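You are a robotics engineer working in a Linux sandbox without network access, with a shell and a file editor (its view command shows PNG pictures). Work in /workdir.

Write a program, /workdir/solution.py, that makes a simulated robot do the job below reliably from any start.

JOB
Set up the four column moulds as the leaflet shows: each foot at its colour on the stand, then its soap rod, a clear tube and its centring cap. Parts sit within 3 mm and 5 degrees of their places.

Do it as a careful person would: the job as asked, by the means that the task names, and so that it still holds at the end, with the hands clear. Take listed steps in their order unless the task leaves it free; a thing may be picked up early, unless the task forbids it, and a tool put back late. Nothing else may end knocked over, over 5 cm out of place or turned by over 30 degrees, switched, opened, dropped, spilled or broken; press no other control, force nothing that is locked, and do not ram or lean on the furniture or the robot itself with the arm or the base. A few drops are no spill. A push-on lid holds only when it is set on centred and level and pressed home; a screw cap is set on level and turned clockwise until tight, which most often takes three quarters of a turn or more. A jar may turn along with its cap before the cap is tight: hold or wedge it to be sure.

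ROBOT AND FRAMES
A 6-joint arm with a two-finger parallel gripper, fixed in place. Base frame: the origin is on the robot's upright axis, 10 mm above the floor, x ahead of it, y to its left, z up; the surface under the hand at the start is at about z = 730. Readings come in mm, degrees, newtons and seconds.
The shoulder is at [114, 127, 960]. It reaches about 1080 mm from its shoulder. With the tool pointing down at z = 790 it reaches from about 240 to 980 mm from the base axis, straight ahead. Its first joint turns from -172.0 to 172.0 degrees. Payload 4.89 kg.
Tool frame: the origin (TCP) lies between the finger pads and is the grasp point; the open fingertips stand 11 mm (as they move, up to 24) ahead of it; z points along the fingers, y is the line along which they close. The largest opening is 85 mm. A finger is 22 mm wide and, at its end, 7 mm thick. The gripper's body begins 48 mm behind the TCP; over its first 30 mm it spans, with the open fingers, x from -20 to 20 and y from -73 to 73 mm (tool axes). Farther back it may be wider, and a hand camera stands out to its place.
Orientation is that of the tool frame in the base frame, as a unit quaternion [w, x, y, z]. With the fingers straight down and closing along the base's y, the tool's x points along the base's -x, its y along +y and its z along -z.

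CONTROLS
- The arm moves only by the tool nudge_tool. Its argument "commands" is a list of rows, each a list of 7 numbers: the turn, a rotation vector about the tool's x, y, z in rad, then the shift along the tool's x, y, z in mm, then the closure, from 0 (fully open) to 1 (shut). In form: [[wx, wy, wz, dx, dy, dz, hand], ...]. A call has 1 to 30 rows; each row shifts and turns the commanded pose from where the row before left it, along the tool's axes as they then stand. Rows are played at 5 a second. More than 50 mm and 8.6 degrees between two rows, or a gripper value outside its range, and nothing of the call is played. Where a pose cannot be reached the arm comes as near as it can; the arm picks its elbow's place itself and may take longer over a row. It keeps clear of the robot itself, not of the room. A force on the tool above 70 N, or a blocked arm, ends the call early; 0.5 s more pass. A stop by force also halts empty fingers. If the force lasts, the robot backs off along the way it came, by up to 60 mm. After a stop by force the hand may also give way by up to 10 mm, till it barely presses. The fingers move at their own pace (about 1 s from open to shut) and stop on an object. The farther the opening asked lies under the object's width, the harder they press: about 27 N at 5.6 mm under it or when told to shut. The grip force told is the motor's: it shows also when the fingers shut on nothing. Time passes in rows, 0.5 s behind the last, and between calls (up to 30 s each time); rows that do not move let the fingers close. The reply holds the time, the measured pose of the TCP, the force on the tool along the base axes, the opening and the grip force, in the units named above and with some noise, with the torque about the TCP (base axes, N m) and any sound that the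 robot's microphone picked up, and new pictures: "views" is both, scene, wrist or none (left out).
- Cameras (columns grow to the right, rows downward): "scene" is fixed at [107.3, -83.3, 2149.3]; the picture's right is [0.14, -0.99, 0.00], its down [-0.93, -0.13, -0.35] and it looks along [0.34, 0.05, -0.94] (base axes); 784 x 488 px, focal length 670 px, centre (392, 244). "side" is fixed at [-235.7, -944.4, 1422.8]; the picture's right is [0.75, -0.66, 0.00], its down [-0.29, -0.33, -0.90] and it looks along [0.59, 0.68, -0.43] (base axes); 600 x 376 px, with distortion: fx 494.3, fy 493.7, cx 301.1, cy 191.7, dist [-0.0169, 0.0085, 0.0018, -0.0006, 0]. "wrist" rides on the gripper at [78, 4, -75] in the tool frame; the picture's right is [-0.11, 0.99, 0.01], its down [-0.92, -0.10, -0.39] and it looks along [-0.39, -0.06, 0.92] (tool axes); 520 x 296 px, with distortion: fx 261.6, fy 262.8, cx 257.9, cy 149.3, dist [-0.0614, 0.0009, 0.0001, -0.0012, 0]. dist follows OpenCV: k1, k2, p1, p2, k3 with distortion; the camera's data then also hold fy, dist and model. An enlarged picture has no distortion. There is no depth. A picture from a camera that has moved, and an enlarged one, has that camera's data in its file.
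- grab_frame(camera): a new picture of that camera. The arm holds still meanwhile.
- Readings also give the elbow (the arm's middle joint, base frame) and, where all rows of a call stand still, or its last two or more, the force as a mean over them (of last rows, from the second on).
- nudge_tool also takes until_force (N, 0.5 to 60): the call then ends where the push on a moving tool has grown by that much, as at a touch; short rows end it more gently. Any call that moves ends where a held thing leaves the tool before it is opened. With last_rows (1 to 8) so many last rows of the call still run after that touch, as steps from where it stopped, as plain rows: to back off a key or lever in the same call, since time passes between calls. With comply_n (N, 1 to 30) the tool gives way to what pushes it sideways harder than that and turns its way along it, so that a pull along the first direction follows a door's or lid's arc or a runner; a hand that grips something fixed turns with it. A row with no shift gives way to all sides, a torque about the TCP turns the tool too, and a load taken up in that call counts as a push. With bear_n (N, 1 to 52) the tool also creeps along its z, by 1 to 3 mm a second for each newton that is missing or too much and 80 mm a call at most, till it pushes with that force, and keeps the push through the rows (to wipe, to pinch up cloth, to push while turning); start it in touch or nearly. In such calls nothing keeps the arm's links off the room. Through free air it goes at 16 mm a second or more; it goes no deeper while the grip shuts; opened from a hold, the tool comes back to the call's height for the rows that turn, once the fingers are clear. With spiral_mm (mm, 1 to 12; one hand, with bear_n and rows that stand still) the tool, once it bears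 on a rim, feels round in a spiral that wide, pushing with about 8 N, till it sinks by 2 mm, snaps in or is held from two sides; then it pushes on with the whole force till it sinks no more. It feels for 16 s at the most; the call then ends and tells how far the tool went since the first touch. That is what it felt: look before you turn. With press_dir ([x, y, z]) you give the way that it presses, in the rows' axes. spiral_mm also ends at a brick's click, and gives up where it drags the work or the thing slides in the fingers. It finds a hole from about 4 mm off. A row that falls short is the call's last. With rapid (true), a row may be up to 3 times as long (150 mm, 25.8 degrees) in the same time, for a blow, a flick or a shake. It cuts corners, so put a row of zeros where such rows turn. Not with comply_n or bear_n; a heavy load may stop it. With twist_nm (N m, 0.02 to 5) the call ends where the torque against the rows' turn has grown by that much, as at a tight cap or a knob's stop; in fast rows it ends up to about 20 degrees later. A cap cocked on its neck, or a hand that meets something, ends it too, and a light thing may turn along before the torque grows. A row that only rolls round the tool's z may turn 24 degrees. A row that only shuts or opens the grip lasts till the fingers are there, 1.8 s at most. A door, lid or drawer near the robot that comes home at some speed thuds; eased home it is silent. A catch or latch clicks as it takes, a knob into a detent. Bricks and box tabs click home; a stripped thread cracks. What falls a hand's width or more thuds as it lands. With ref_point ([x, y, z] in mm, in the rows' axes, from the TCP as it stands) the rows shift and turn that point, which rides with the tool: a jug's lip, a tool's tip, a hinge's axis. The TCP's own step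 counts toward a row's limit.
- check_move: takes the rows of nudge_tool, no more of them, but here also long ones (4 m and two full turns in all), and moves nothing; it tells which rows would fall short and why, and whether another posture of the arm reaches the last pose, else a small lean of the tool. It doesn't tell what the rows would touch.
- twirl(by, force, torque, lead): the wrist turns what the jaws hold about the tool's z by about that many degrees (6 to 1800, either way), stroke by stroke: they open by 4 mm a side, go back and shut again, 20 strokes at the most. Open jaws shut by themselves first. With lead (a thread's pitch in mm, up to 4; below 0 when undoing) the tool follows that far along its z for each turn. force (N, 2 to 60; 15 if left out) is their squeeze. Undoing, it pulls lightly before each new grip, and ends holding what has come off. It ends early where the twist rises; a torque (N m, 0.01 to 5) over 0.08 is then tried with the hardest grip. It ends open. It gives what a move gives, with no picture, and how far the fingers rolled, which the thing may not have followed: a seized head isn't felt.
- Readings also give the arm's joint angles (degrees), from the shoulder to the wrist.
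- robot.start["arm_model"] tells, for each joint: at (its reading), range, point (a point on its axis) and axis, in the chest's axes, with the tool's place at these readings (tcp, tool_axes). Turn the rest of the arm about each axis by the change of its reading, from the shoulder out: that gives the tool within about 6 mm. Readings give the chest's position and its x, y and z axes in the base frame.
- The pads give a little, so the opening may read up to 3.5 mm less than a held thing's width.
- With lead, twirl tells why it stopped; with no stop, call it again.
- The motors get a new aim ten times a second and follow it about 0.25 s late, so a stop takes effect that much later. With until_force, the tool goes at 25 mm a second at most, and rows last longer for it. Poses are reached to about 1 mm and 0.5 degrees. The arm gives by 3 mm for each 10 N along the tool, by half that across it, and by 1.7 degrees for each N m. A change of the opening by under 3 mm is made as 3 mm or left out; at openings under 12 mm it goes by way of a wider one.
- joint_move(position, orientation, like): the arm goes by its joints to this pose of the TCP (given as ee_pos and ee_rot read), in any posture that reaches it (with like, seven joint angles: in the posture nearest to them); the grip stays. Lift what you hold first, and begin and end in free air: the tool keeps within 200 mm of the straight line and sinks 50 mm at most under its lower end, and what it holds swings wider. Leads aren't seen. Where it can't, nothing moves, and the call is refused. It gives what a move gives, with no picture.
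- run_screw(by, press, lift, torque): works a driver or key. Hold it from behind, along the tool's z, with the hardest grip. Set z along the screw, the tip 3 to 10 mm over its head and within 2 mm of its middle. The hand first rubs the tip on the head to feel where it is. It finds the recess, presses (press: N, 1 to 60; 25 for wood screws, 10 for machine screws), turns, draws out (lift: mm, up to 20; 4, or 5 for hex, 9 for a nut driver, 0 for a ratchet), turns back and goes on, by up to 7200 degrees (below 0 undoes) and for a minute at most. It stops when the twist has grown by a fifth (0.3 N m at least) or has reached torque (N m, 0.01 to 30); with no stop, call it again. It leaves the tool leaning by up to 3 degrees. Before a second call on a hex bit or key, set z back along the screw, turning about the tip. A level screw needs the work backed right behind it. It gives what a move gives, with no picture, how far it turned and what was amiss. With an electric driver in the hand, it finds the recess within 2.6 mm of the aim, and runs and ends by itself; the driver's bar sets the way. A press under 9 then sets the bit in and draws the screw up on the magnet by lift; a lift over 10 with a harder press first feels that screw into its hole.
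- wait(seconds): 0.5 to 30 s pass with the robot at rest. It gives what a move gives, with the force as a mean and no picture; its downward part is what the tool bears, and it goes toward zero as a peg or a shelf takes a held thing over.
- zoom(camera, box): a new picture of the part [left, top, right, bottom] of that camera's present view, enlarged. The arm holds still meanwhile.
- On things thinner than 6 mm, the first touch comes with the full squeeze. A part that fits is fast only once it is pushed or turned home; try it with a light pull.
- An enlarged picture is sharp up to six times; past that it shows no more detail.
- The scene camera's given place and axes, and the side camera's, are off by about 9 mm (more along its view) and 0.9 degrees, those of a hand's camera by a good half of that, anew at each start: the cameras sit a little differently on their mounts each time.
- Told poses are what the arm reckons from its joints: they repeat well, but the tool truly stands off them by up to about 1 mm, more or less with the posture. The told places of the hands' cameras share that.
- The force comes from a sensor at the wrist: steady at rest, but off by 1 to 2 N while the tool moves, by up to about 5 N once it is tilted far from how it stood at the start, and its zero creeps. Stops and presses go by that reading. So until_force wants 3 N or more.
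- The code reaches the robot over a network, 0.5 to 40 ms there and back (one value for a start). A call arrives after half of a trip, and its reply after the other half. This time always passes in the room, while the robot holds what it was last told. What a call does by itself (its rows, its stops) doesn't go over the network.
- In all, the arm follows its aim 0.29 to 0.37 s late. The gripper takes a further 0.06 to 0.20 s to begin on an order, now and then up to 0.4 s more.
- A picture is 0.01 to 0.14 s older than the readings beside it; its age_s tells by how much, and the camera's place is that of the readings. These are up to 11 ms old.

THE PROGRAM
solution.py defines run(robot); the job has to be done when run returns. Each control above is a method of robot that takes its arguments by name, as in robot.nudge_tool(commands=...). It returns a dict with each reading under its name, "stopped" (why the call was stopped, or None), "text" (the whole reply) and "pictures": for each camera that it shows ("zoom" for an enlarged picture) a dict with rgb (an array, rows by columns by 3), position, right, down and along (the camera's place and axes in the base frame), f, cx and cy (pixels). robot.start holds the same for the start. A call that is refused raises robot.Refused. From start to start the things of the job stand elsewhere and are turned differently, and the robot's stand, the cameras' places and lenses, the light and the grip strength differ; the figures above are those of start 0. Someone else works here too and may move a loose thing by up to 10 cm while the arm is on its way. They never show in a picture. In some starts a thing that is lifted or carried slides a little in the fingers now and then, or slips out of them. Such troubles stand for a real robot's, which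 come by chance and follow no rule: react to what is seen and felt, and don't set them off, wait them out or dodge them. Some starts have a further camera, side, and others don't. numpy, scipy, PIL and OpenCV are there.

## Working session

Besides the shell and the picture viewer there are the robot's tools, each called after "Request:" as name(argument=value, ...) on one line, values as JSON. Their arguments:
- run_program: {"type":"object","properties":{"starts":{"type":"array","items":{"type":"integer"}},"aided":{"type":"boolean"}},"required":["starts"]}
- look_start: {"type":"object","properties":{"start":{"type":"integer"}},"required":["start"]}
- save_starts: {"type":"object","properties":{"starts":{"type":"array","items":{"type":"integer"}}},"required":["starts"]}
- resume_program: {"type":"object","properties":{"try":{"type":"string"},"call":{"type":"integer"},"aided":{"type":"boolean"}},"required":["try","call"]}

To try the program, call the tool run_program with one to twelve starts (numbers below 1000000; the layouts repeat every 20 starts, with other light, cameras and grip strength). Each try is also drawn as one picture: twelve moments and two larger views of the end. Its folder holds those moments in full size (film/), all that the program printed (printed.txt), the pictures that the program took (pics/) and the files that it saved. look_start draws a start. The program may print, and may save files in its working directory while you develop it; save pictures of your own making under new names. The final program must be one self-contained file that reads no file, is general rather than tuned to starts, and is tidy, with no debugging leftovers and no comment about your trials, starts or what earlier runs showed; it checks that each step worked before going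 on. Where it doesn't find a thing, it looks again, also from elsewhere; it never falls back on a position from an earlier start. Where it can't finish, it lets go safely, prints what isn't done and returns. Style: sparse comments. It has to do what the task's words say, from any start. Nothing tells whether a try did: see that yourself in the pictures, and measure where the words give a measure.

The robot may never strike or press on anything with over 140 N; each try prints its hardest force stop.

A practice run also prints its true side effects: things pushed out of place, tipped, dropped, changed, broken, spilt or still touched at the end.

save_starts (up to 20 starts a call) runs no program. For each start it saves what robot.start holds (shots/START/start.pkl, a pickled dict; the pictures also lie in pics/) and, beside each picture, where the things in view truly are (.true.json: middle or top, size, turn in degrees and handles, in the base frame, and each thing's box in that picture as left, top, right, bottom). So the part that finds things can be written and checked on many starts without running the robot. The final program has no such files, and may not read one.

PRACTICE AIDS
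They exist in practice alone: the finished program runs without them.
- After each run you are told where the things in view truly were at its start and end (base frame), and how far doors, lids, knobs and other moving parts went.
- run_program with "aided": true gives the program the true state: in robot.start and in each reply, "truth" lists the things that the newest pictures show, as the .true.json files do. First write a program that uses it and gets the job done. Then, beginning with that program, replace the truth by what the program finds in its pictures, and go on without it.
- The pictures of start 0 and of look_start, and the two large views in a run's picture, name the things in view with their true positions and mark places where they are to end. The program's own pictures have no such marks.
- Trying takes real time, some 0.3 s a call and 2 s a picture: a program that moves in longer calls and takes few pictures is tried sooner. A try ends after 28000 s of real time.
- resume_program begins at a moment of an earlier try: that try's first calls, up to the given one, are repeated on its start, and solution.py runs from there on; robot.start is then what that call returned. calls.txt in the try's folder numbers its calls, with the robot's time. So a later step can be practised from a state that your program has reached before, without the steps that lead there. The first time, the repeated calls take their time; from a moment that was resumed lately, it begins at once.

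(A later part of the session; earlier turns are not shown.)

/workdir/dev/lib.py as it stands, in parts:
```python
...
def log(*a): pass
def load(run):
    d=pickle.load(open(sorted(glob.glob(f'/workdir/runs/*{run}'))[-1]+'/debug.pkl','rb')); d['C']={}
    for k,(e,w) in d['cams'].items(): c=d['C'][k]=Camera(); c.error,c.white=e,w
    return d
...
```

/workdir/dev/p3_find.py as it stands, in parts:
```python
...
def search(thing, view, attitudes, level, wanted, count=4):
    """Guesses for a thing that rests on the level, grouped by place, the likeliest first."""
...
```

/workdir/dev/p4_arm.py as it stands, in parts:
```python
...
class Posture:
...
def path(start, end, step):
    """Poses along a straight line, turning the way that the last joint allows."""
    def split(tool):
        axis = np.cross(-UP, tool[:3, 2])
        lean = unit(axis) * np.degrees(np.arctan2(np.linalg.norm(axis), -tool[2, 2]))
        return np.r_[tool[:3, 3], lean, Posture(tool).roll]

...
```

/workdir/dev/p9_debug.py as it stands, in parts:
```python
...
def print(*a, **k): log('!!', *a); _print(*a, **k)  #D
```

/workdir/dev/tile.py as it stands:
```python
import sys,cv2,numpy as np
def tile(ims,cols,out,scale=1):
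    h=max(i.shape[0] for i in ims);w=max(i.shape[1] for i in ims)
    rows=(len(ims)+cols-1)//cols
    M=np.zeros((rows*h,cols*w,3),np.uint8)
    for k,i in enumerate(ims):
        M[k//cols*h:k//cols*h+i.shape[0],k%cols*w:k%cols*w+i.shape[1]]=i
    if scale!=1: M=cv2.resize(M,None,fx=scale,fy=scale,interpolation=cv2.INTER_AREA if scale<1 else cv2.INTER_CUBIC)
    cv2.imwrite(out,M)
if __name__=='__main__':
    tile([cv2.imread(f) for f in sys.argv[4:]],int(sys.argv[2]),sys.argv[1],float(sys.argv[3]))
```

```bash
cd /workdir/dev; cat p5_eyes.py p9_debug.py
```

```text
# ---------------------------------------------------------------- looking at the bench

WORK_AREA = np.array([(250., -640.), (960., 520.)])
FOUND = .25
SWEEP_VIEWS = ((430, -60, -30), (400, -430, -20), (620, -430, -10), (730, -80, -15), (700, 260, -20),
               (420, 260, -10), (600, 130, 85), (560, -250, 55))
CALIBRATION_VIEWS = ((-130, 0, 0, 290), (-85, 22, 130, 440), (-85, 22, -130, 440), (-30, -14, 0, 330),
                     (15, 22, 0, 290), (65, -10, 120, 450), (65, -10, -120, 450), (130, 0, 0, 290))


def in_work_area(places):
    return ((places[..., :2] > WORK_AREA[0]) & (places[..., :2] < WORK_AREA[1])).all(-1)


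class Bench:
    """Knows where the things are, and moves the arm among them to look."""

    def __init__(self, robot):
        self.robot, self.arm = robot, Arm(robot)
        self.cameras = {'scene': Camera(), 'wrist': Camera()}
        self.mount = inverse(self.arm.tool) @ self.frame_of('wrist').told
        self.stand = Thing('stand', None, stand_shape())
        shapes = {'foot': foot_shape, 'rod': rod_shape, 'cap': cap_shape}
        self.parts = [Thing(kind, colour, shapes[kind](colour)) for kind in shapes for colour in COLOURS]
        self.parts += [Thing('tube', None, shape) for shape in [tube_shape()] * 4]
        self.table = 740.
        self.orders = list(itertools.permutations(range(4)))
        self.clutter = np.zeros((0, 3))
        self.strictness = 1.

    def known(self):
        return [thing for thing in [self.stand] + self.parts if thing.pose is not None]

    # ------------------------------------------------------------ moving

    def obstacles(self, but=()):
        return np.vstack([self.clutter] + [thing.outline()[::3] for thing in self.known() if thing not in but])

    def cross_to(self, goal):
        """Rises over all that stands near the way, and crosses to above the goal."""
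        arm, start = self.arm, self.arm.aim
        points = self.obstacles([arm.held])
        way = KDTree(np.linspace(start[:2, 3], goal[:2, 3], 30))
        near = way.query(points[:, :2])[0] < 140 + 4 * max(lean_of(start), lean_of(goal))
        level = points[near, 2].max(initial=self.table + 50) + 35
        hang = 0
        for tool in [start] + path(start, goal, 100):
            load = arm.held.outline(tool @ arm.hold)[:, 2].min() if arm.held else np.inf
            hang = max(hang, tool[2, 3] - min(load, *Hand(tool, 20, FULL_OPENING).lowest()))
        height = max(level + hang, goal[2, 3])
        rise = max(0, level + hang - start[2, 3], height - 100 - start[2, 3])
        arm.move(*map(within_reach, (shift(z=min(100, rise)) @ start, shift(z=rise) @ start,
                                     shift(z=height - goal[2, 3]) @ goal)))

    def travel(self, goal):
        goal = within_reach(goal)
        self.cross_to(goal)
        if self.arm.aim[2, 3] > goal[2, 3] + 3:
            self.arm.ease_to(goal)

    def look_from(self, place, height, roll=None):
        """Brings the hand over a place, turned or raised as far as it must be to stay clear."""
        roll = np.clip(Posture(self.arm.aim).roll, -150, 150) if roll is None else roll
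        rolls = sorted([roll, *range(-150, 151, 50)], key=lambda other: abs(other - roll))
        points = self.obstacles([self.arm.held])
        for extra, roll in itertools.product(range(0, 200, 40), rolls):
            tool = within_reach(pointing_down((*place[:2], self.table + height + extra), roll))
            if height + extra > 340 or Hand(tool, 20, FULL_OPENING).gaps(points).min() > 20:
                break
        self.travel(tool)

    # ------------------------------------------------------------ taking pictures

    def frame_of(self, camera):
        return View(self.robot.start['pictures'][camera], self.cameras[camera])

    def zoom(self, camera, corner, size):
        box = np.r_[corner, corner + size].round().astype(int).tolist()
        return self.robot.zoom(camera=camera, box=box)['pictures']['zoom']

    def wrist_view(self, points=None, margin=12., detailed=False):
        """A picture from the hand: enlarged to the points if any are given, or joined from four."""
        arm, whole = self.arm, self.frame_of('wrist')
        whole.told = arm.tool @ self.mount
        corner, size, screens = np.zeros(2), whole.size, self.known()
        if points is not None:
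            pixels = np.vstack([whole.project(points + margin * way) for way in (*np.eye(3), *-np.eye(3))])
            low, high = pixels.min(0).clip(0, size), pixels.max(0).clip(0, size)
            size = size * max(*(high - low) / size, 1 / 6)
            corner = ((low + high - size) / 2).clip(0, whole.size - size)
            screens = [t for t in screens if distance(t.middle(), points.mean(0)) < t.shape.radius + 110]
        picture = self.zoom('wrist', corner, size)
        if detailed:
            picture = mosaic(picture, [self.zoom('wrist', corner + size * quarter, size * .54)
                                       for quarter in itertools.product((0, .46), repeat=2)])
        view = View(picture, whole.camera, [Hand(arm.tool, arm.width, arm.width)] + screens)
        view.tool = view.told @ inverse(self.mount)
        keep(view)  #D
        return view

    def scene_view(self):
        """Parks the arm aside and joins enlarged pictures of the work area."""
        self.look_from((220, -450), 345, -85)
        whole = self.robot.grab_frame(camera='scene')['pictures']['scene']
        view = View(whole, self.cameras['scene'])
        places = np.array([(x, y, self.table + 40) for x, y in itertools.product(*np.linspace(*WORK_AREA, 40).T)])
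        pixels = view.project(places)
        pixels = pixels[view.shows(pixels, 0)]
        size = view.size * min(1, .7 * view.f / distance(view.pose[:3, 3], places.mean(0)))
        low, high = pixels.min(0).clip(0, view.size - size), (pixels.max(0) - size).clip(0)
        corners = itertools.product(*map(np.linspace, low, high, (abs(high - low) // (.94 * size)).astype(int) + 2))
        tiles = [self.zoom('scene', np.array(corner), size) for corner in corners
                 if ((pixels > corner) & (pixels < corner + size)).all(1).any()]
        view = View(mosaic(whole, tiles), view.camera)
        keep(view)  #D
        return view

    def sweep(self, detailed=False):
        """Yields views from the hand all over the work area."""
        for x, y, roll in SWEEP_VIEWS:
            self.look_from((x, y), 345, roll)
            yield self.wrist_view(detailed=detailed)

    def overviews(self):
        yield self.scene_view()
        yield from self.sweep(detailed=True)

    # ------------------------------------------------------------ the stand and the cameras

    def balance(self, view):
        points = self.stand.points(self.stand.pose, [(x, 44, STAND_TOP) for x in range(-150, 151, 5)])
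        pixels = view.project(points[view.sees(self.stand, points)]).astype(int)
        white = np.median(view.rgb[pixels[:, 1], pixels[:, 0]], axis=0)
        view.camera.white = np.clip(white / white[1], .8, 1.25)

    def calibrate(self):
        """Measures the stand, the kit's size and the hand camera's mount from views all round."""
        stand, views, sightings = self.stand, [], []
        for roll, pitch, aside, away in CALIBRATION_VIEWS:
            tool = pointing_down(stand.middle(), roll) @ turn(y=pitch)
            self.travel(shift(*stand.middle() - apply(tool @ self.mount, (aside, -15, away))) @ tool)
            view = self.wrist_view(stand.outline(), 35)
            view.screens = view.screens[:1]
            pose, scale, match = search_stand(stand, view, self.table, self.orders)
            log(f'  cal {match:.2f} {scale:.3f}')  #D
            if match > FOUND:
                views.append(view)
                sightings.append((view.pose[:3, 3], (pose[:3, 3] - view.pose[:3, 3]) / scale, pose))
        if len(views) < 6:
            return False
        eyes, rays, poses = zip(*sightings)
        system = np.vstack([np.c_[np.eye(3), -ray] for ray in rays])
        *place, stand.scale = np.linalg.lstsq(system, np.concatenate(eyes), rcond=None)[0]
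        self.cameras['wrist'].error = np.eye(4)
        stand.pose, match = fit(stand, frame(poses[-1][:3, :3], place), views, LEVEL,
                                (6, 4, 3, 2, 1, .5, .25), scale=3, camera=(5, .6))
        log(f'calibrated {match:.2f} scale {stand.scale:.4f}', self.cameras['wrist'].error[:3, 3], turn_of(self.cameras['wrist'].error), versus(self, stand))  #D
        if match < .35:
            self.cameras['wrist'].error = np.eye(4)
            stand.pose, stand.scale = poses[-1], self.parts[0].scale
            return False
        self.table = stand.pose[2, 3]
        for part in self.parts:
            part.scale = stand.scale
        self.balance(views[0])
        shares = sum(label_colours(stand, stand.pose, view.reduced(view.f))[1] for view in views)
        self.orders = [read_labels(shares, self.orders)[0]]
        return True

    def survey(self):
        """Finds the stand, corrects both cameras by it, finds the parts and maps what else is there."""
        stand, views = self.stand, list(self.sweep())
        for view in itertools.chain(views, self.overviews()):
            pose, _, match = search_stand(stand, view, self.table, self.orders)
            log(f'stand {match:.2f}')  #D
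            if match > FOUND:
                stand.pose = pose
                if self.calibrate():
                    break
                stand.lose()
        else:
            raise Mishap('the stand was not found')
        scene = self.scene_view()
        pose, _, match = search_stand(stand, scene, self.table, self.orders)
        if match > FOUND:
            pose, _ = fit(stand, pose, [scene], (20, 20, 40, 0, 0, 2), (4, 2, 1, .5))
            scene.camera.error = inverse(scene.told) @ stand.pose @ inverse(pose) @ scene.pose
            self.balance(scene)
        self.spot(self.parts, scene.reduced(scene.f))
        places, heights = carve(views + [scene], self.table)
        kit = self.obstacles()[:, :2]
        # The floor between the robot and the table would count as tall, since it shows no grain.
        heights[(places[..., 0] < max(420, kit[:, 0].min())) & (places[..., 1] > kit[:, 1].min() - 120)
                & (places[..., 1] < kit[:, 1].max() + 120)] = 0
        heights[KDTree(kit).query(places)[0] < 40] = 0
        heights = ndimage.grey_dilation(ndimage.grey_opening(heights, 4), 3)
        self.clutter = np.vstack([np.insert(places[heights >= max(h, 90)], 2, self.table + h, 1)
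                                  for h in range(30, 301, 30)])
        self.map = heights  #D

    def stand_in_place(self):
        view = self.wrist_view()
        pose, match = fit(self.stand, self.stand.pose, [view], SLIDING)
        seen, shares = label_colours(self.stand, pose, view)
        labelled = (read_labels(shares, self.orders)[1] + .03) / (seen.mean() + .03)
        log(f'  stand {match:.2f} {labelled:.2f}', (pose - self.stand.pose)[:3, 3])  #D
        return match * labelled > .2 and distance(self.stand.outline(pose), self.stand.outline()).max() < 3.5

    def follow_stand(self):
        """Finds the stand anew, and moves what is fitted along with it."""
        stand = self.stand
        for view in itertools.chain(self.views_around(stand.middle(), (None, -90, 90)), self.sweep()):
            view.screens = [s for s in view.screens if isinstance(s, Hand) or s is self.arm.held]
            guess, _, match = search_stand(stand, view, self.table, self.orders)
            log(f'  follow stand {match:.2f}')  #D
            if match > .15:
                pose, _ = best_fit(stand, [guess], [view], (10, 10, 0, 0, 0, 10), colour=False)
                pose[2, 3] = self.table
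                for thing in [part for part in self.parts if part.column is not None] + [stand]:
                    thing.pose = pose @ inverse(stand.pose) @ thing.pose
                return
        raise Mishap('the stand is out of sight')

    # ------------------------------------------------------------ the loose parts

    def enough(self, part):
        """The match from which on a loose part counts as seen."""
        return (.39 if part.kind == 'tube' else .28) * self.strictness

    def spot(self, parts, view, ruled_out=()):
        """Searches a picture for the parts, upright or not, and notes the poses of those found."""
        for part in parts:
            taken = [thing.outline() for thing in self.known() if part.kind == 'tube']
            taken = KDTree(np.vstack([np.zeros(3), *taken, *ruled_out])[:, :2])

            def free(places):
                return in_work_area(places) & (taken.query(places[:, :2], distance_upper_bound=20)[0] > 20)

            fits = [(None, 0.)]
            for attitudes in (part.rolls(15), part.toppled()):
                guesses = search(part, view, attitudes, self.table + 5, free)
                for group in guesses:
                    if max(match for _, match in fits) < self.enough(part) + .1:
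                        fits.append(settle(part, group, view, self.table))
                        if any(distance(part.middle(fits[-1][0]), t.middle()) < 15 for t in self.known()):
                            fits.pop()
            pose, match = max(fits, key=lambda item: item[1])
            if pose is not None: log(f'  spot {part}', *[f'{m:.2f}' for _, m in fits[1:]], versus(self, part, pose))  #D
            if match > self.enough(part) - .03:
                part.pose = pose

    def views_around(self, place, rolls):
        for roll in rolls:
            self.look_from(place, 300, roll)
            yield self.wrist_view(detailed=True)

    def inspect(self, part):
        """Looks closely at where a part should be, and corrects its pose or gives it up."""
        self.look_from(part.middle(), max(170, part.outline()[:, 2].max() - self.table + 75))
        view = self.wrist_view(part.outline(), 22)
        middle, level = part.middle(), max(part.outline()[:, 2].min(), self.table)
        attitudes = [part.pose @ roll for roll in part.rolls(15)]
        groups = search(part, view, attitudes, level, lambda places: distance(places, middle) < 20, 8)
        pose, match = settle(part, sum(groups[:1], [part.pose]), view, self.table)
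        log(f'  inspect {part} {match:.2f}', versus(self, part, pose)); show(view, (part, pose))  #D
        if match > self.enough(part):
            part.pose = pose
            self.clutter = self.clutter[KDTree(part.outline()[:, :2]).query(self.clutter[:, :2])[0] > 25]
        else:
            part.lose()
        return view

    def locate(self, part):
        """Makes sure of a loose part's pose, searching ever wider; gives the close view of it."""
        if part.pose is not None:
            view = self.inspect(part)
            if part.pose is not None:
                return view
        nearby = [] if part.last_place is None else self.views_around(part.last_place, [None])
        for overview in itertools.chain(nearby, self.overviews()):
            ruled_out = []
            while len(ruled_out) < 2:
                self.spot([part], overview, ruled_out)
                if part.pose is None:
                    break
                ruled_out.append(part.middle())
                view = self.inspect(part)
                if part.pose is not None:
                    return view
        raise Mishap(f'the {part} was not found')


import pickle, time  #D
JOB, LOG, SHOWN, KEPT = [], [], [], []  #D
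np.set_printoptions(suppress=True, precision=1, linewidth=200, floatmode='fixed')  #D
def log(*a): LOG.append((f"{JOB[0].arm.state['clock']:.0f} " if JOB else '') + ' '.join(map(str, a)))  #D
def keep(v):  #D
    j = JOB[0]  #D
    KEPT.append(dict(jpg=cv2.imencode('.png', v.rgb)[1], f=v.f, centre=v.centre, told=v.told, camera='scene' if v.camera is j.cameras['scene'] else 'wrist', tool=j.arm.tool, width=j.arm.width, clock=j.arm.state['clock'], poses=[t.pose for t in [j.stand] + j.parts], hold=j.arm.hold, truth=j.arm.state.get('truth')))  #D
    v.number = len(KEPT) - 1  #D
def versus(job, th, pose=None):  #D
    pose = th.pose if pose is None else pose  #D
    s = f'#{len(KEPT) - 1} t{tilt_of(pose):.1f}'  #D
    T = [t for t in getattr(job, 'truth', None) or [] if th.kind in t['name'] and (th.colour or '') in t['name'] and 'centre' in t]  #D
    if T:  #D
        t = min(T, key=lambda t: distance(t['centre'], th.middle(pose)))  #D
        s += f" ERR {th.middle(pose) - t['centre']} {wrap(yaw_of(pose) - t['yaw'], 360 if th.kind == 'stand' else th.period):.1f}"  #D
    return s if T else s + f' at {th.middle(pose)} y{yaw_of(pose):.1f}'  #D
def show(view, *items):  #D
    im = np.ascontiguousarray(view.rgb[:, :, ::-1])  #D
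    for th, pose in items:  #D
        P, u, n, L = view.edges_of(th, pose)  #D
        if len(P):  #D
            for p, s in zip(u, Matches(view, th, pose, .4).weights(np.zeros(13)).max(1)): cv2.circle(im, tuple((p * 16).astype(int).tolist()), 6, (255, 255, 255) if s > .4 else (255, 0, 255), -1, cv2.LINE_AA, 4)  #D
    cv2.putText(im, f'#{view.number}', (4, 18), 0, .6, (0, 255, 255), 2)  #D
    SHOWN.append((view.number, cv2.imencode('.jpg', im)[1]))  #D
def finish(job):  #D
    open('log.txt', 'w').write('\n'.join(LOG) + '\n')  #D
    pickle.dump(dict(shown=SHOWN, kept=KEPT, cams={k: (c.error, c.white) for k, c in job.cameras.items()}, scale=job.stand.scale, table=job.table, mount=job.mount, map=getattr(job,"map",None)), open('debug.pkl', 'wb'))  #D
def _zoom(self, camera, corner, size):  #D
    r = self.robot.zoom(camera=camera, box=np.r_[corner, corner + size].round().astype(int).tolist())  #D
    self.truth = (r.get('truth') or []) + (getattr(self, 'truth', []) if camera == 'scene' else [])  #D
    return r['pictures']['zoom']  #D
Bench.zoom = _zoom  #D
_print = print  #D
def print(*a, **k): log('!!', *a); _print(*a, **k)  #D
```

```bash
cd /workdir/dev; cat p6_job.py; cat lib.py sh.py build.sh
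```

```text
# ---------------------------------------------------------------- the job

# How far over its seat a part first meets what it goes into or onto, and where it is sighted before.
ENTRY = {'foot': 8., 'rod': 14., 'tube': 14., 'cap': 18.}
SIGHTINGS = {'foot': (16,), 'rod': (22,), 'tube': (125, 24), 'cap': (36,)}
SUPPORTS = {'foot': ('stand',), 'rod': ('stand', 'foot'), 'tube': ('stand', 'foot'), 'cap': ('rod', 'tube')}


class Job(Bench):
    """Carries out the leaflet's steps."""

    def __init__(self, robot):
        super().__init__(robot)
        self.origin = None
        self.disturbed = False

    def seat(self, kind, column):
        return self.stand.pose @ shift(*self.stand.scale * np.r_[POCKETS[column], SEAT_HEIGHT[kind]])

    def fitted(self, kind, column):
        return next((part for part in self.parts if (part.kind, part.column) == (kind, column)), None)

    def sits(self, part, pose, column):
        error = inverse(self.seat(part.kind, column)) @ pose
        twist = abs(wrap(yaw_of(error), part.period)) * (part.kind != 'tube')
        return distance(part.middle(error), part.middle(np.eye(4))) < 2.8 and np.hypot(tilt_of(error), twist) < 4.7

    # ------------------------------------------------------------ picking up

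    def plan(self, part, column, failed):
        """A grasp that takes a part to its seat, or else one that turns it more upright where it lies."""
        seat = self.seat(part.kind, column)
        points = self.obstacles([part] + [other for other in self.parts if other.column == column])
        ground = part.outline()[:, 2].min()

        def crowding(hand):
            if hand.lowest()[1] < self.table + 20:
                return np.inf
            return (20 / (hand.gaps(points).clip(0, 30) + .3) - 20 / 30.3).sum()

        def to_seat(pose, tool):
            return [seat @ turn(z=a) for a in range(0, 360, part.period)], self.table + STAND_TOP * part.scale

        def tipped_up(pose, tool):
            hinge = unit(tool[:3, 1] * (1, 1, 0))
            attitudes = [turn(*angle * hinge) @ pose for angle in (90, -90)]
            goals = [part.posed(attitude, part.middle()) for attitude in attitudes
                     if tilt_of(attitude) < tilt_of(pose) - 45 and lean_of(attitude @ inverse(pose) @ tool) < MAX_LEAN]
            return [shift(z=ground - part.outline(goal)[:, 2].min()) @ goal for goal in goals], ground

        for goals_for in (to_seat, tipped_up):
            grasp = plan_grasp(part, goals_for, crowding, failed)
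            if grasp:
                return grasp, goals_for is to_seat
        raise Mishap(f'the {part} cannot be grasped where it lies')

    def pick(self, part, grasp, first_view):
        arm = self.arm
        part.pose = grasp.pose
        tool = part.pose @ grasp.tool
        out = part.pose[:3, 2] if tilt_of(part.pose) < 25 else UP
        depth = part.outline()[:, 2].max() - Hand(tool, grasp.width, grasp.width).lowest()[0]
        arm.opening = grasp.width + APPROACH_GAP
        self.travel(shift(*out * (depth + 20)) @ tool)
        view = self.wrist_view(part.outline())
        pose, _ = best_fit(part, [part.pose], [first_view, view], (5, 5, 5, 5, 5, 5))
        _, match = best_fit(part, [pose], [view], (.5, .5, .5, .5, .5, .5))
        log(f'  hover {match:.2f}', part.middle(pose) - part.middle(), versus(self, part, pose)); show(view, (part, pose))  #D
        if match < self.enough(part):
            part.lose()
            raise Mishap(f'the {part} is no longer where it was')
        part.pose = pose
        tool = pose @ grasp.tool
        arm.move(shift(*out * (depth + 5)) @ tool)
        touched = arm.move(tool, step=4, until_force=5)
        if distance(arm.tool[:3, 3], tool[:3, 3]) > 3.5:
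            raise Mishap(f'the fingers did not get down to the {part}')
        if touched:
            arm.move(shift(*out * 4) @ arm.aim)
        arm.open_to(0)
        log(f'  grip {arm.width} of {grasp.width:.1f}', arm.state['wrist_force'])  #D
        if abs(arm.width - grasp.width) > 6:
            arm.open_to(grasp.width + APPROACH_GAP)
            raise Mishap(f'the fingers did not close on the {part} as planned')
        arm.take(part)
        arm.move(shift(*out * 35) @ arm.aim, step=9)

    def check_hold(self, view, *more):
        """Measures how the held part sits in the fingers."""
        arm, part = self.arm, self.arm.held
        pose = view.tool @ arm.hold
        pose, match = best_fit(part, [pose], [view, *more], (3, 3, 3, 3, 3, 3), colour=False)
        if match < .45:
            pivot = view.tool @ shift(z=10)
            slid = [pivot @ shift(z=z) @ turn(y=a) @ inverse(pivot) @ view.tool @ arm.hold
                    for z in (-4, 0, 4, 8, 13) for a in (-14, -8, -3, 0, 3, 8, 14)]
            pose, match = best_fit(part, [pose] + slid, [view, *more], (3, 3, 3, 3, 3, 3), colour=False)
        hold = inverse(view.tool) @ pose
        log(f'  hold {match:.2f}', (hold - arm.hold)[:3, 3], turn_of(hold @ inverse(arm.hold)), versus(self, part, pose))  #D
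        if match > FOUND:
            part.pose, arm.hold = pose, hold
        return match > FOUND

    def set_down(self, goal):
        arm, part = self.arm, self.arm.held
        self.cross_to(arm.tool_for(shift(z=40) @ goal))
        for _ in range(3):
            self.check_hold(self.wrist_view(part.outline()))
            if not arm.move(arm.tool_for(shift(z=28) @ goal), step=10, until_force=6):
                arm.move(arm.tool_for(shift(z=-12) @ goal), step=2, until_force=4)
            if part.pose[2, 3] < goal[2, 3] + 12:
                break
        arm.release()

    # ------------------------------------------------------------ putting in place

    def sight(self, column, goal):
        """Measures the held part and its seat in the same pictures; gives the goal as seen."""
        part = self.arm.held
        seat = self.seat(part.kind, column)
        mouth = seat[:3, 3] + UP * ENTRY[part.kind]
        views = [self.wrist_view(part.outline()), self.wrist_view(mouth + np.insert(circle(40), 2, 0, 1))]
        self.check_hold(*views)
        errors = []
        for kind in SUPPORTS[part.kind]:
            support = self.stand if kind == 'stand' else self.fitted(kind, column)
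            ideal, tilt = (support.pose, 0) if kind == 'stand' else (self.seat(kind, column), .5)
            pose, match = best_fit(support, [support.pose], views, (2, 2, .3, tilt, tilt, 2), colour=False)
            log(f'  support {support} {match:.2f}', apply(pose @ inverse(ideal), mouth) - mouth, versus(self, support, pose))  #D
            if match > .35:
                twist = wrap(yaw_of(pose) - yaw_of(ideal), part.period) * (kind != 'tube')
                errors.append(np.r_[apply(pose @ inverse(ideal), mouth) - mouth, twist])
            if match < .15 or (part.kind, kind) == ('rod', 'foot') and colour_match(support, pose, views[1]) < .1:
                raise Mishap(f'the {support} is not as it was left')
        show(views[1], (part, part.pose), (support, pose))  #D
        if not errors:
            raise Mishap(f'the seat of the {part} is not as expected')
        *offset, twist = np.mean(errors, axis=0)
        twist += part.period * round(wrap(yaw_of(goal) - yaw_of(seat)) / part.period)
        return shift(*offset) @ seat @ turn(z=twist)

    def insert(self, column, goal):
        arm, part = self.arm, self.arm.held
        entry, heights = ENTRY[part.kind] * part.scale, SIGHTINGS[part.kind]

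        def over(height):
            return arm.tool_for(shift(z=height) @ goal)

        def gap():
            log(f'  push {part.pose[2, 3] - goal[2, 3]:.1f}', (part.pose - goal)[:2, 3])  #D
            return part.pose[2, 3] - goal[2, 3]

        self.disturbed = True
        on_stand = inverse(self.stand.pose) @ goal
        self.cross_to(over(heights[0] + 25))
        if not self.stand_in_place():
            self.follow_stand()
            goal = self.stand.pose @ on_stand
            self.cross_to(over(heights[0] + 25))
        self.check_hold(self.wrist_view(part.outline()))
        for height in heights:
            arm.ease_to(over(max(height, part.pose[2, 3] - goal[2, 3] - 6)), over(height))
            goal = self.sight(column, goal)
        for attempt in range(5):
            arm.move(over(entry + 3), step=3, until_force=6)
            for force in (6, 10, 14):
                arm.move(over(-4), step=2, until_force=force)
                if gap() < 1.6:
                    return
                if gap() > entry + 1.5:
                    break
            if attempt >= 2 and gap() < entry + 1.5:
                arm.send([arm.aim] * 5, bear_n=10, spiral_mm=4, press_dir=(-arm.aim[2, :3]).tolist())
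            goal = self.sight(column, goal)
            if gap() < 2.2:
                return
            arm.move(shift(z=max(6, entry + 8 - gap())) @ arm.aim, step=5)
            goal = self.sight(column, goal)
        raise Mishap(f'the {part} does not go home')

    def withdraw(self):
        arm = self.arm
        arm.move(within_reach(shift(z=50) @ arm.aim), step=12)

    def confirm(self, part, column, from_here=False):
        """Looks whether a part sits in its place, from further sides if in doubt, and notes it."""
        seat, views = self.seat(part.kind, column), []
        guesses = [seat, shift(z=ENTRY[part.kind]) @ seat] + [part.pose] * (part.pose is not None)
        height = max(170, part.outline(seat)[:, 2].max() - self.table + 95)
        for side in range(3):
            if side or not from_here:
                self.look_from(seat[:3, 3], height, wrap(Posture(self.arm.aim).roll + 100 * bool(side), 300))
            views.append(self.wrist_view(part.outline(seat), 16))
            pose, match = best_fit(part, guesses, views, (2, 2, 2, 2, 2, 3), colour=False)
            log(f'  confirm {part} {match:.2f} {colour_match(part, pose, views[-1])}', part.middle(pose) - part.middle(seat), versus(self, part, pose)); show(views[-1], (part, pose))  #D
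            seen = match > .3 and max(colour_match(part, pose, view) for view in views) > .2
            if seen and self.sits(part, pose, column):
                part.pose, part.column = pose, column
                return True
        part.pose, part.column = pose, None
        if not seen:
            part.lose()
        return False

    def fit_part(self, part, column, failed):
        """One try at bringing a part to its seat."""
        place = part.last_place if part.pose is None else part.middle()
        if place is not None and distance(place[:2], self.seat(part.kind, column)[:2, 3]) < 25:
            if self.confirm(part, column):
                return
        for _ in range(3):
            view = self.locate(part)
            grasp, direct = self.plan(part, column, failed)
            self.origin = grasp.pose
            failed.append(grasp.pose @ grasp.tool)
            self.pick(part, grasp, view)
            if direct:
                self.insert(column, grasp.goal)
                self.arm.release()
                self.withdraw()
                if self.confirm(part, column, from_here=True):
                    return
                break
            self.set_down(grasp.goal)
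            self.withdraw()
            failed.clear()
        raise Mishap(f'the {part} does not sit in its place')

    def recover(self):
        """Puts back what the hand holds and lifts the hand clear."""
        for _ in range(3):
            try:
                if self.arm.held:
                    self.set_down(self.origin)
                elif self.arm.opening == 0:
                    self.arm.release()
                return self.withdraw()
            except (Mishap, self.robot.Refused) as mishap:
                print(f'While letting go: {mishap}')

    def colour_of(self, column):
        return COLOURS[self.orders[0][column]]

    def choose(self, kind, column):
        loose = [part for part in self.parts if part.kind == kind and part.column is None
                 and part.colour in (None, self.colour_of(column))]
        return min(loose, key=lambda part: (part.pose is None, 0 if part.pose is None
                                            else distance(part.middle(), self.seat(kind, column)[:3, 3])))

    def open_steps(self):
        return [(kind, column) for kind in STEPS for column in range(4) if not self.fitted(kind, column)]

    def top_of(self, column):
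        return next(filter(None, (self.fitted(kind, column) for kind in STEPS[::-1])), None)

    def do_step(self, kind, column):
        """Fits one part; after a mishap it looks at the column so far and tries again."""
        part, failed, below = self.choose(kind, column), [], self.top_of(column)
        for attempt in range(7):
            self.strictness = 1 - .04 * attempt
            try:
                log(f'== {kind} {column}')  #D
                if self.disturbed and below:
                    self.disturbed = False
                    if not self.confirm(below, column):
                        return True
                self.fit_part(part, column, failed)
                self.disturbed = False
                return True
            except (Mishap, self.robot.Refused) as mishap:
                print(f'{self.colour_of(column)} column: {mishap}')
                self.recover()
        return False

    def build(self):
        given_up = set()
        for _ in range(30):
            step = next((step for step in self.open_steps() if step[1] not in given_up), None)
            if step is None:
                tops = [self.top_of(column) for column in range(4) if column not in given_up]
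                if all([self.confirm(top, top.column) for top in tops]):
                    return
            elif not self.do_step(*step):
                given_up.add(step[1])


def run(robot):
    job = Job(robot)
    JOB[:] = [job]  #D
    try:
        job.survey()
        job.build()
        job.look_from(job.arm.aim[:3, 3], 300)
    except (Mishap, robot.Refused) as mishap:
        print(f'Stopped: {mishap}')
        job.recover()
    finally: finish(job)  #D
    missing = [f'{job.colour_of(column)} {kind}' for kind, column in job.open_steps()]
    print('Not done: ' + ', '.join(missing) if missing else 'All four moulds are set up.')
import sys,glob,pickle,time
sys.path.insert(0,'/workdir/dev')
from tile import tile
for _f in sorted(glob.glob('/workdir/dev/p[1-8]_*.py')): exec(compile(open(_f).read(),_f,'exec'))
np.set_printoptions(suppress=True,precision=2,linewidth=170)
def draw(view,items,k=2,crop=None,gain=1):
    im=cv2.resize(np.ascontiguousarray(view.rgb[:,:,::-1]),None,fx=k,fy=k,interpolation=cv2.INTER_CUBIC)
    if gain!=1: im=np.clip((im-np.median(im,axis=(0,1)))*gain+110,0,255).astype(np.uint8)
    for th,pose in items:
        P,u,n,L=view.edges_of(th,pose)
        if not len(P): continue
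        w=Matches(view,th,pose,.25).weights(np.zeros(13)).max(1)
        for p,s in zip((u+.5)*k-.5,w): cv2.circle(im,tuple((p*16).astype(int).tolist()),12,(255,255,255) if s>.4 else (255,0,255),-1,cv2.LINE_AA,4)
    if crop:
        c=((view.project(items[0][0].middle(items[0][1]))+.5)*k); im=cv2.getRectSubPix(im,crop,(float(round(c[0])+.5),float(round(c[1])+.5)))
    return im
def fmt(th,T): return f'{th.middle(T).round(1)} yaw {yaw_of(T):.1f} tilt {tilt_of(T):.1f}'
def make(name):
    c=name.split()[0]
    if 'stand' in name: return Thing('stand',None,stand_shape())
    if 'tube' in name: return Thing('tube',None,tube_shape())
    k=name.split()[-1]; return Thing(k,c,globals()[k+'_shape'](c))
def log(*a): pass
def load(run):
    d=pickle.load(open(sorted(glob.glob(f'/workdir/runs/*{run}'))[-1]+'/debug.pkl','rb')); d['C']={}
    for k,(e,w) in d['cams'].items(): c=d['C'][k]=Camera(); c.error,c.white=e,w
    return d
_TH=[]
def things(d,n=None):
    if not _TH: _TH.extend([make('stand')]+[make(f'{c} {k}') for k in ('foot','rod','cap') for c in COLOURS]+[Thing('tube',None,s) for s in [tube_shape()]*4])
    for i,t in enumerate(_TH): t.scale=d['scale']; t.pose=None if n is None else d['kept'][n]['poses'][i]
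    return _TH
def view_of(d,n,screens=()):
    k=d['kept'][n]; r,dn,al,p=k['told'][:3].T; cx,cy=k['centre']+.5
    v=View(dict(rgb=cv2.imdecode(k['jpg'],1),f=k['f'],cx=cx,cy=cy,right=r,down=dn,along=al,position=p),d['C'][k['camera']],([Hand(k['tool'],k['width'],k['width'])] if k['camera']=='wrist' else [])+list(screens))
    v.tool=v.told@inverse(d['mount']); return v
import sys,pickle,cv2,glob
from tile import tile
d=pickle.load(open(sorted(glob.glob(f'/workdir/runs/*{sys.argv[1]}'))[-1]+'/debug.pkl','rb')); N=[]
for a in sys.argv[2:]:
    a=[int(x) for x in a.split('-')]; N+=range(a[0],a[-1]+1)
S=dict(d['shown']); ims=[]
for n in N:
    if n in S: ims.append(cv2.imdecode(S[n],1))
    else:
        im=cv2.imdecode(d['kept'][n]['jpg'],1)[:,:,::-1].copy()
        if len(N)>1 and im.shape[1]>600: im=cv2.resize(im,(520,296),interpolation=cv2.INTER_AREA)
        cv2.putText(im,f'#{n}',(4,18),0,.6,(0,255,255),2); ims.append(im)
tile(ims,min(3,len(ims)),'/workdir/my/a.png')
#!/bin/bash
cd /workdir/dev
if [ "$1" = final ]; then cat p[1-8]_*.py | grep -v '#D$' > ../solution.py; else cat p[1-9]_*.py > ../solution.py; fi
python3 -c "import ast;ast.parse(open('/workdir/solution.py').read())"; wc -l ../solution.py
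```

```bash
cd /workdir/dev; python3 sh.py 011_start0 73 74 77 83 84 92 95 102 135
```

```text
(no output)
```

View /workdir/my/a.png

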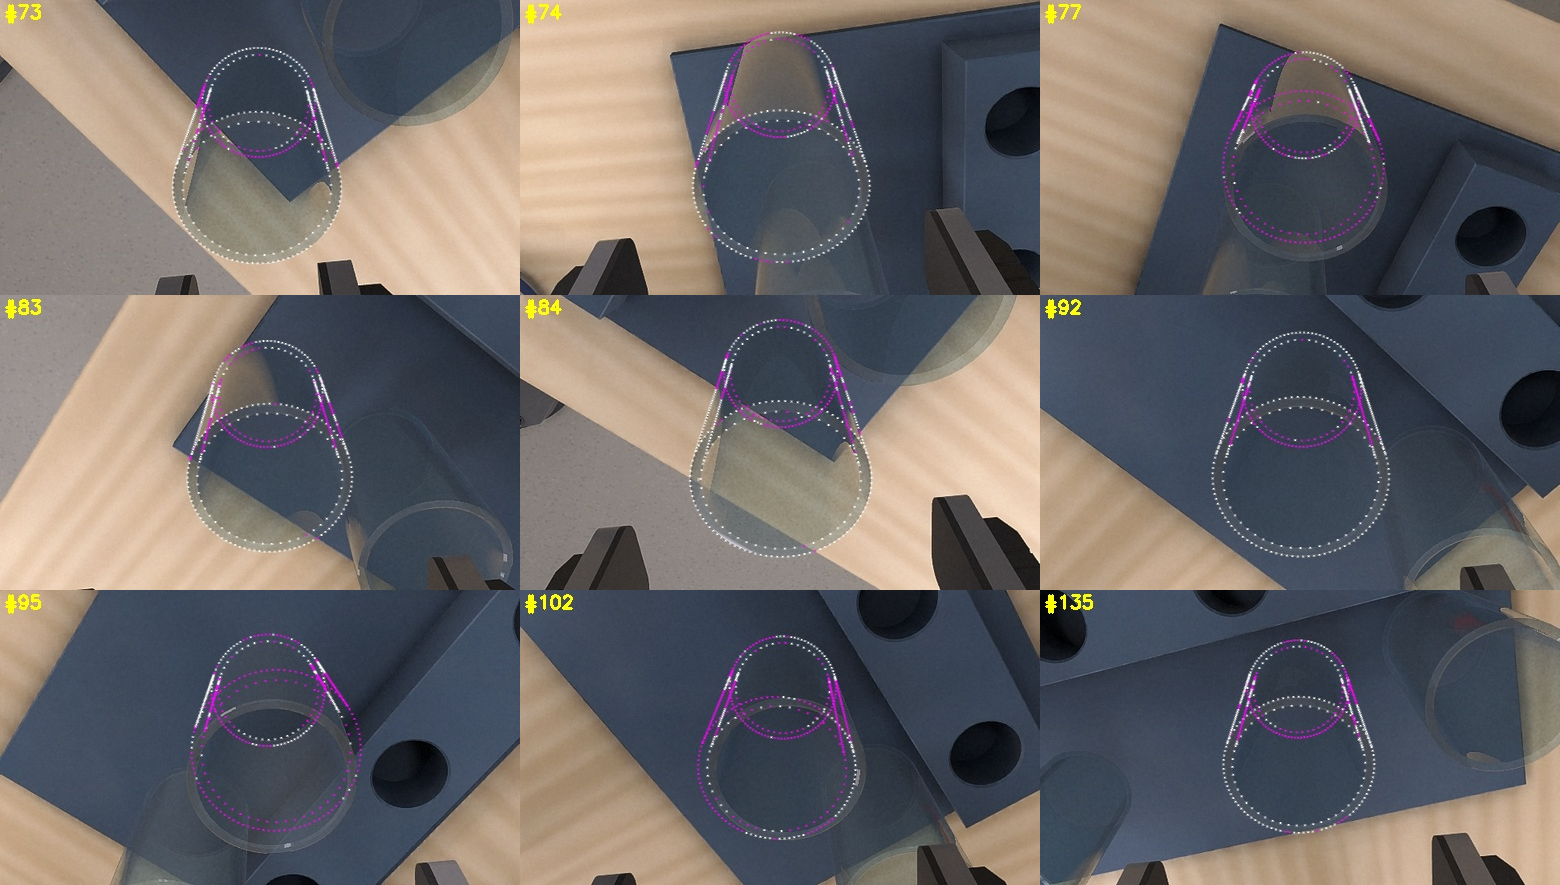

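```bash
cd /workdir/dev
cat > t20.py <<'E'
from lib import *
import re,os
rows=[]
for run in sorted(glob.glob('/workdir/runs/011_*')):
    d=load(os.path.basename(run))
    for l in open(run+'/log.txt'):
        m=re.search(r'(inspect tube|hover|confirm tube) ([\d.]+) .*#(\d+) t([\d.]+) at \[(.*?)\] y(\S+)',l)
        if l.split()[1]=='==': kind=l.split()[2]
        if not m or (m[1]=='hover' and kind!='tube'): continue
        rows.append((os.path.basename(run),m[1],float(m[2]),int(m[3]),float(m[4]),np.array(m[5].split(),float),float(m[6])))
pickle.dump(rows,open('tuberows.pkl','wb'))
for r in rows:
    if r[0]!='011_start0' or r[3]<135: print(*r)
E
python3 t20.py; for s in 1 3 4 5 6; do grep '!!' ../runs/011_start$s/log.txt; done
```

```text
011_start0 inspect tube 0.56 73 0.3 [ 492.5 -388.4  783.8] 1.0
011_start0 hover 0.19 74 0.3 [ 492.6 -388.3  784. ] 1.1
011_start0 inspect tube 0.15 77 3.8 [ 491.3 -388.9  777.8] -14.3
011_start0 inspect tube 0.07 79 95.6 [893.9  60.3 754.9] 3.6
011_start0 inspect tube 0.14 80 93.6 [321.7 184.3 751.1] 75.7
011_start0 inspect tube 0.53 83 0.2 [ 493.3 -388.3  783.4] 14.3
011_start0 hover 0.52 84 0.3 [ 492.9 -388.1  784.1] 14.7
011_start0 confirm tube 0.57 91 0.2 [482.5 -54.2 807.8] -10.1
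011_start0 inspect tube 0.26 92 0.2 [ 678.  -346.2  783.4] 3.0
011_start0 inspect tube 0.09 95 4.8 [ 675.5 -347.1  778.6] 5.6
011_start0 inspect tube 0.07 97 95.9 [895.6  60.6 759.3] 12.1
011_start0 inspect tube 0.18 98 92.5 [354.7 182.  754.4] 92.2
011_start0 inspect tube 0.16 102 2.1 [ 677.3 -347.7  782.2] 21.8
011_start0 inspect tube 0.12 104 89.1 [901.8 116.5 759.5] 153.4
011_start0 inspect tube 0.11 105 88.3 [915.8  94.4 745.6] -21.8
011_start0 inspect tube 0.15 107 91.3 [891.3 360.3 770.6] -18.9
011_start0 inspect tube 0.09 108 95.9 [894.3  31.2 760.4] 154.7
011_start0 inspect tube 0.09 110 81.2 [916.3  93.6 752. ] -146.8
011_start0 inspect tube 0.09 111 87.3 [899.  116.6 742.2] 173.1
011_start0 inspect tube 0.07 114 88.7 [893.4 133.  788.2] 72.0
011_start0 inspect tube 0.23 115 92.9 [863.5 121.4 778.8] 177.9
011_start0 inspect tube 0.08 117 1.2 [ 676.9 -341.3  777.5] 5.2
011_start0 inspect tube 0.07 119 96.0 [897.2  61.3 755.7] 12.9
011_start0 inspect tube 0.17 120 92.5 [355.  184.4 756.8] 105.8
011_start0 inspect tube 0.21 124 0.9 [ 680.2 -349.8  774.4] -8.5
011_start0 inspect tube 0.09 126 97.2 [901.7 114.1 765.9] 162.2
011_start0 inspect tube 0.1 127 89.9 [900.  119.4 754.5] 167.9
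011_start0 inspect tube 0.16 129 91.6 [914.4 356.8 775.2] -16.1
011_start0 inspect tube 0.09 130 96.4 [914.4  25.5 772.1] 156.5
011_start0 inspect tube 0.12 132 88.9 [921.1 114.6 762.2] 165.8
011_start0 inspect tube 0.12 133 90.5 [885.5 204.5 726.4] 165.4
011_start1 inspect tube 0.5 79 0.4 [ 742.5 -457.3  787.2] 0.4
011_start1 hover 0.51 80 0.3 [ 742.4 -457.4  787.5] -0.1
011_start1 confirm tube 0.58 91 0.4 [ 754.2 -209.1  811.3] 6.6
011_start1 inspect tube 0.5 92 0.2 [ 652.9 -482.3  787.1] -2.9
011_start1 hover 0.5 93 0.2 [ 652.8 -482.3  787.2] -3.2
011_start1 confirm tube 0.53 100 0.2 [ 685.2 -177.3  811.2] 156.0
011_start1 inspect tube 0.49 101 0.3 [ 552.3 -478.9  787.1] -4.1
011_start1 hover 0.24 102 0.2 [ 552.4 -478.7  787.5] -3.2
011_start1 inspect tube 0.07 105 1.3 [ 543.3 -495.4  784. ] -5.7
011_start1 inspect tube 0.33 107 0.3 [ 552.5 -478.9  787.4] -5.3
011_start1 inspect tube 0.49 110 0.2 [ 552.5 -478.8  787.1] 1.8
011_start1 hover 0.48 111 0.1 [ 552.2 -478.7  787.7] 1.3
011_start1 confirm tube 0.54 118 0.2 [ 614.6 -146.2  811.2] 96.3
011_start1 inspect tube 0.54 119 0.3 [ 473.3 -507.4  787.3] 2.8
011_start1 hover 0.51 120 0.2 [ 473.3 -507.4  787.1] 2.7
011_start1 confirm tube 0.56 132 0.5 [ 546.7 -116.1  811. ] 36.1
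011_start3 inspect tube 0.29 73 0.4 [ 623.  -502.1  796.6] -3.5
011_start3 inspect tube 0.43 75 0.4 [ 623.2 -501.8  796. ] -1.4
011_start3 hover 0.57 76 0.4 [ 623.2 -501.8  796.1] -1.1
011_start3 confirm tube 0.58 83 0.1 [631.1 -38.  820. ] -86.8
011_start3 inspect tube 0.35 84 0.4 [ 761.5 -502.4  796.1] -0.9
011_start3 inspect tube 0.37 86 0.4 [ 761.7 -502.4  795.9] -2.8
011_start3 inspect tube 0.47 88 0.3 [ 761.9 -502.4  796.2] -8.3
011_start3 hover 0.53 89 0.1 [ 761.6 -502.2  796. ] -9.5
011_start3 confirm tube 0.57 96 0.4 [ 635.7 -113.   819.8] 48.5
011_start3 inspect tube 0.62 97 0.3 [ 714.8 -550.3  796. ] 2.5
011_start3 hover 0.56 98 0.3 [ 714.8 -550.5  796. ] 2.4
011_start3 confirm tube 0.56 105 0.1 [ 640.5 -185.6  819.8] -27.5
011_start3 inspect tube 0.55 106 11.6 [ 518.9 -548.   792.8] 2.9
011_start3 hover 0.59 107 11.7 [ 518.7 -548.3  792.2] 0.5
011_start3 confirm tube 0.61 114 0.2 [ 644.5 -258.5  819.9] -87.1
011_start4 inspect tube 0.6 73 0.3 [ 512.  -351.1  779. ] -0.2
011_start4 hover 0.23 74 0.1 [ 512.  -351.1  779. ] 1.6
011_start4 inspect tube 0.31 76 0.3 [ 512.  -351.3  779. ] -8.8
011_start4 inspect tube 0.22 78 0.3 [ 512.  -351.4  779.3] -2.4
011_start4 inspect tube 0.27 80 0.4 [ 511.9 -351.1  779.4] -7.3
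011_start4 inspect tube 0.03 81 84.1 [371.9 103.2 771.4] 84.5
011_start4 inspect tube 0.6 89 0.3 [ 512.  -351.2  779.1] 9.8
011_start4 hover 0.57 90 0.3 [ 511.9 -351.2  779.3] 10.2
011_start4 confirm tube 0.58 97 0.3 [521.6 -96.2 802.8] 121.9
011_start4 inspect tube 0.56 98 0.3 [ 584.6 -356.7  779.5] -1.0
011_start4 hover 0.31 99 0.3 [ 584.6 -356.6  779.5] -0.9
011_start4 inspect tube 0.54 101 0.2 [ 584.6 -356.6  779.6] -7.4
011_start4 hover 0.59 102 0.1 [ 584.6 -356.6  779.2] -7.5
011_start4 confirm tube 0.55 109 0.0 [ 591.1 -113.2  802.5] -12.7
011_start4 inspect tube 0.56 110 0.3 [ 439.7 -375.2  779.4] 4.4
011_start4 hover 0.54 111 0.4 [ 439.8 -375.2  779.4] 5.4
011_start4 confirm tube 0.55 118 0.1 [ 662.8 -129.3  802.4] 31.8
011_start4 inspect tube 0.67 119 0.1 [ 861.  -397.2  771.6] -0.3
011_start4 hover 0.57 120 0.1 [ 860.9 -397.2  771.5] -1.6
011_start4 confirm tube 0.59 127 0.2 [ 733.6 -147.6  802.5] 15.8
011_start5 inspect tube 0.08 73 2.3 [ 477.2 -319.2  794.6] -15.1
011_start5 inspect tube 0.08 76 1.2 [ 484.8 -310.1  798. ] -2.8
011_start5 inspect tube 0.15 78 6.3 [ 476.9 -314.1  797.4] 14.8
011_start5 inspect tube 0.0 83 92.9 [853.1 146.8 743. ] 27.3
011_start5 inspect tube 0.05 85 87.6 [898.2 112.5 770.1] 21.7
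011_start5 inspect tube 0.08 86 98.4 [891.5 146.9 775.4] 165.7
011_start5 inspect tube 0.12 88 89.5 [881.3 125.4 777.2] 20.1
011_start5 inspect tube 0.11 89 85.5 [881.3  66.4 767.5] 6.2
011_start5 inspect tube 0.45 91 0.3 [ 476.3 -318.5  796.4] 0.1
011_start5 hover 0.42 92 0.3 [ 476.3 -318.5  796.4] -0.1
011_start5 confirm tube 0.55 103 0.4 [408.7  53.4 819.9] 72.3
011_start5 inspect tube 0.47 104 0.3 [ 358.6 -364.3  796.4] -0.1
011_start5 hover 0.37 105 0.3 [ 358.6 -364.3  796.3] 0.7
011_start5 inspect tube 0.11 108 1.7 [ 357.  -364.1  797.2] -6.6
011_start5 inspect tube 0.14 110 96.7 [896.  104.3 759.2] 3.8
011_start5 inspect tube 0.07 111 94.8 [882.3 186.  769.4] 21.7
011_start5 inspect tube 0.12 117 88.4 [897.1  58.4 770.7] 4.3
011_start5 inspect tube 0.06 118 101.3 [898.   68.2 779.2] 177.6
011_start5 inspect tube 0.13 120 87.3 [883.  125.  784.9] 6.7
011_start5 inspect tube 0.12 121 86.3 [862.9  48.4 770.9] 1.8
011_start5 inspect tube 0.58 123 0.2 [ 358.4 -364.1  796.3] 3.2
011_start5 hover 0.06 124 0.2 [ 358.6 -364.2  796.4] 3.6
011_start5 inspect tube 0.09 127 0.1 [ 357.  -364.9  794.2] 9.8
011_start5 inspect tube 0.08 129 93.8 [894.6 104.2 766.2] 18.5
011_start5 inspect tube 0.38 130 0.2 [ 358.4 -363.8  796.2] -0.1
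011_start5 hover 0.57 131 0.3 [ 358.4 -364.1  796.5] 0.8
011_start5 confirm tube 0.61 138 0.2 [458.2  -1.3 819.7] 71.9
011_start5 inspect tube 0.6 139 0.3 [ 595.8 -352.6  796.3] -4.9
011_start5 hover 0.58 140 0.3 [ 595.8 -352.7  796.4] -4.9
011_start5 confirm tube 0.57 147 0.1 [506.1 -55.1 819.6] -47.7
011_start5 inspect tube 0.59 148 0.3 [ 437.8 -385.4  796.6] -3.0
011_start5 hover 0.59 149 0.4 [ 437.8 -385.5  796.8] -3.5
011_start5 confirm tube 0.62 156 0.3 [ 556.1 -109.8  819.8] 27.2
011_start6 inspect tube 0.33 73 0.3 [ 415.4 -313.5  796.9] 2.4
011_start6 inspect tube 0.28 75 0.4 [ 415.2 -313.3  797.1] -7.2
011_start6 inspect tube 0.14 77 3.5 [ 413.5 -311.8  797.6] -0.7
011_start6 inspect tube 0.28 79 0.4 [ 415.5 -313.   797.1] 3.9
011_start6 inspect tube 0.09 83 94.4 [ 600.4 -302.5  781.4] 150.2
011_start6 inspect tube 0.14 86 93.7 [864.2 137.1 758.6] -16.1
011_start6 inspect tube 0.18 87 90.3 [880.8  83.3 792.4] 34.0
011_start6 inspect tube 0.6 90 0.3 [ 415.  -312.9  796.9] -5.8
011_start6 hover 0.19 91 0.2 [ 415.1 -313.   797.1] -5.2
011_start6 inspect tube 0.15 94 0.5 [ 415.6 -313.   797.2] 2.2
011_start6 inspect tube 0.23 96 0.4 [ 415.5 -313.4  797.3] 6.3
011_start6 inspect tube 0.12 97 89.3 [896.1  88.8 762.6] 5.6
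011_start6 inspect tube 0.1 103 88.9 [878.7  94.5 789.6] -2.3
011_start6 inspect tube 0.07 104 102.3 [911.8  79.1 776.2] -179.0
011_start6 inspect tube 0.59 107 0.3 [ 415.  -312.7  797.2] 4.1
011_start6 hover 0.56 108 0.2 [ 414.9 -312.7  796.8] 4.3
011_start6 confirm tube 0.59 115 0.1 [532.1 -72.9 820.9] 116.2
011_start6 inspect tube 0.53 116 0.4 [ 333.7 -315.9  796.9] -0.7
011_start6 hover 0.43 117 0.3 [ 333.6 -316.   796.9] -2.0
011_start6 confirm tube 0.56 128 0.2 [498.8  -6.4 821. ] 11.7
011_start6 inspect tube 0.59 129 0.3 [ 494.  -370.6  797. ] 1.3
011_start6 hover 0.53 130 0.3 [ 494.1 -370.6  797.2] 0.7
011_start6 confirm tube 0.59 137 0.2 [465.3  60.9 821.1] 116.1
011_start6 inspect tube 0.62 138 0.1 [ 712.7 -337.   789. ] -5.8
011_start6 hover 0.58 139 0.1 [ 712.7 -337.1  788.9] -5.2
011_start6 confirm tube 0.55 146 0.1 [431.7 127.2 820.9] -18.5
109 !! yellow column: the yellow foot is no longer where it was
140 !! yellow column: the yellow foot left the fingers
517 !! purple column: the tube is no longer where it was
381 !! yellow column: the tube is no longer where it was
805 !! red column: the tube is no longer where it was
912 !! red column: the tube is no longer where it was
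1354 !! red column: the tube is no longer where it was
832 !! yellow column: the tube is no longer where it was
```

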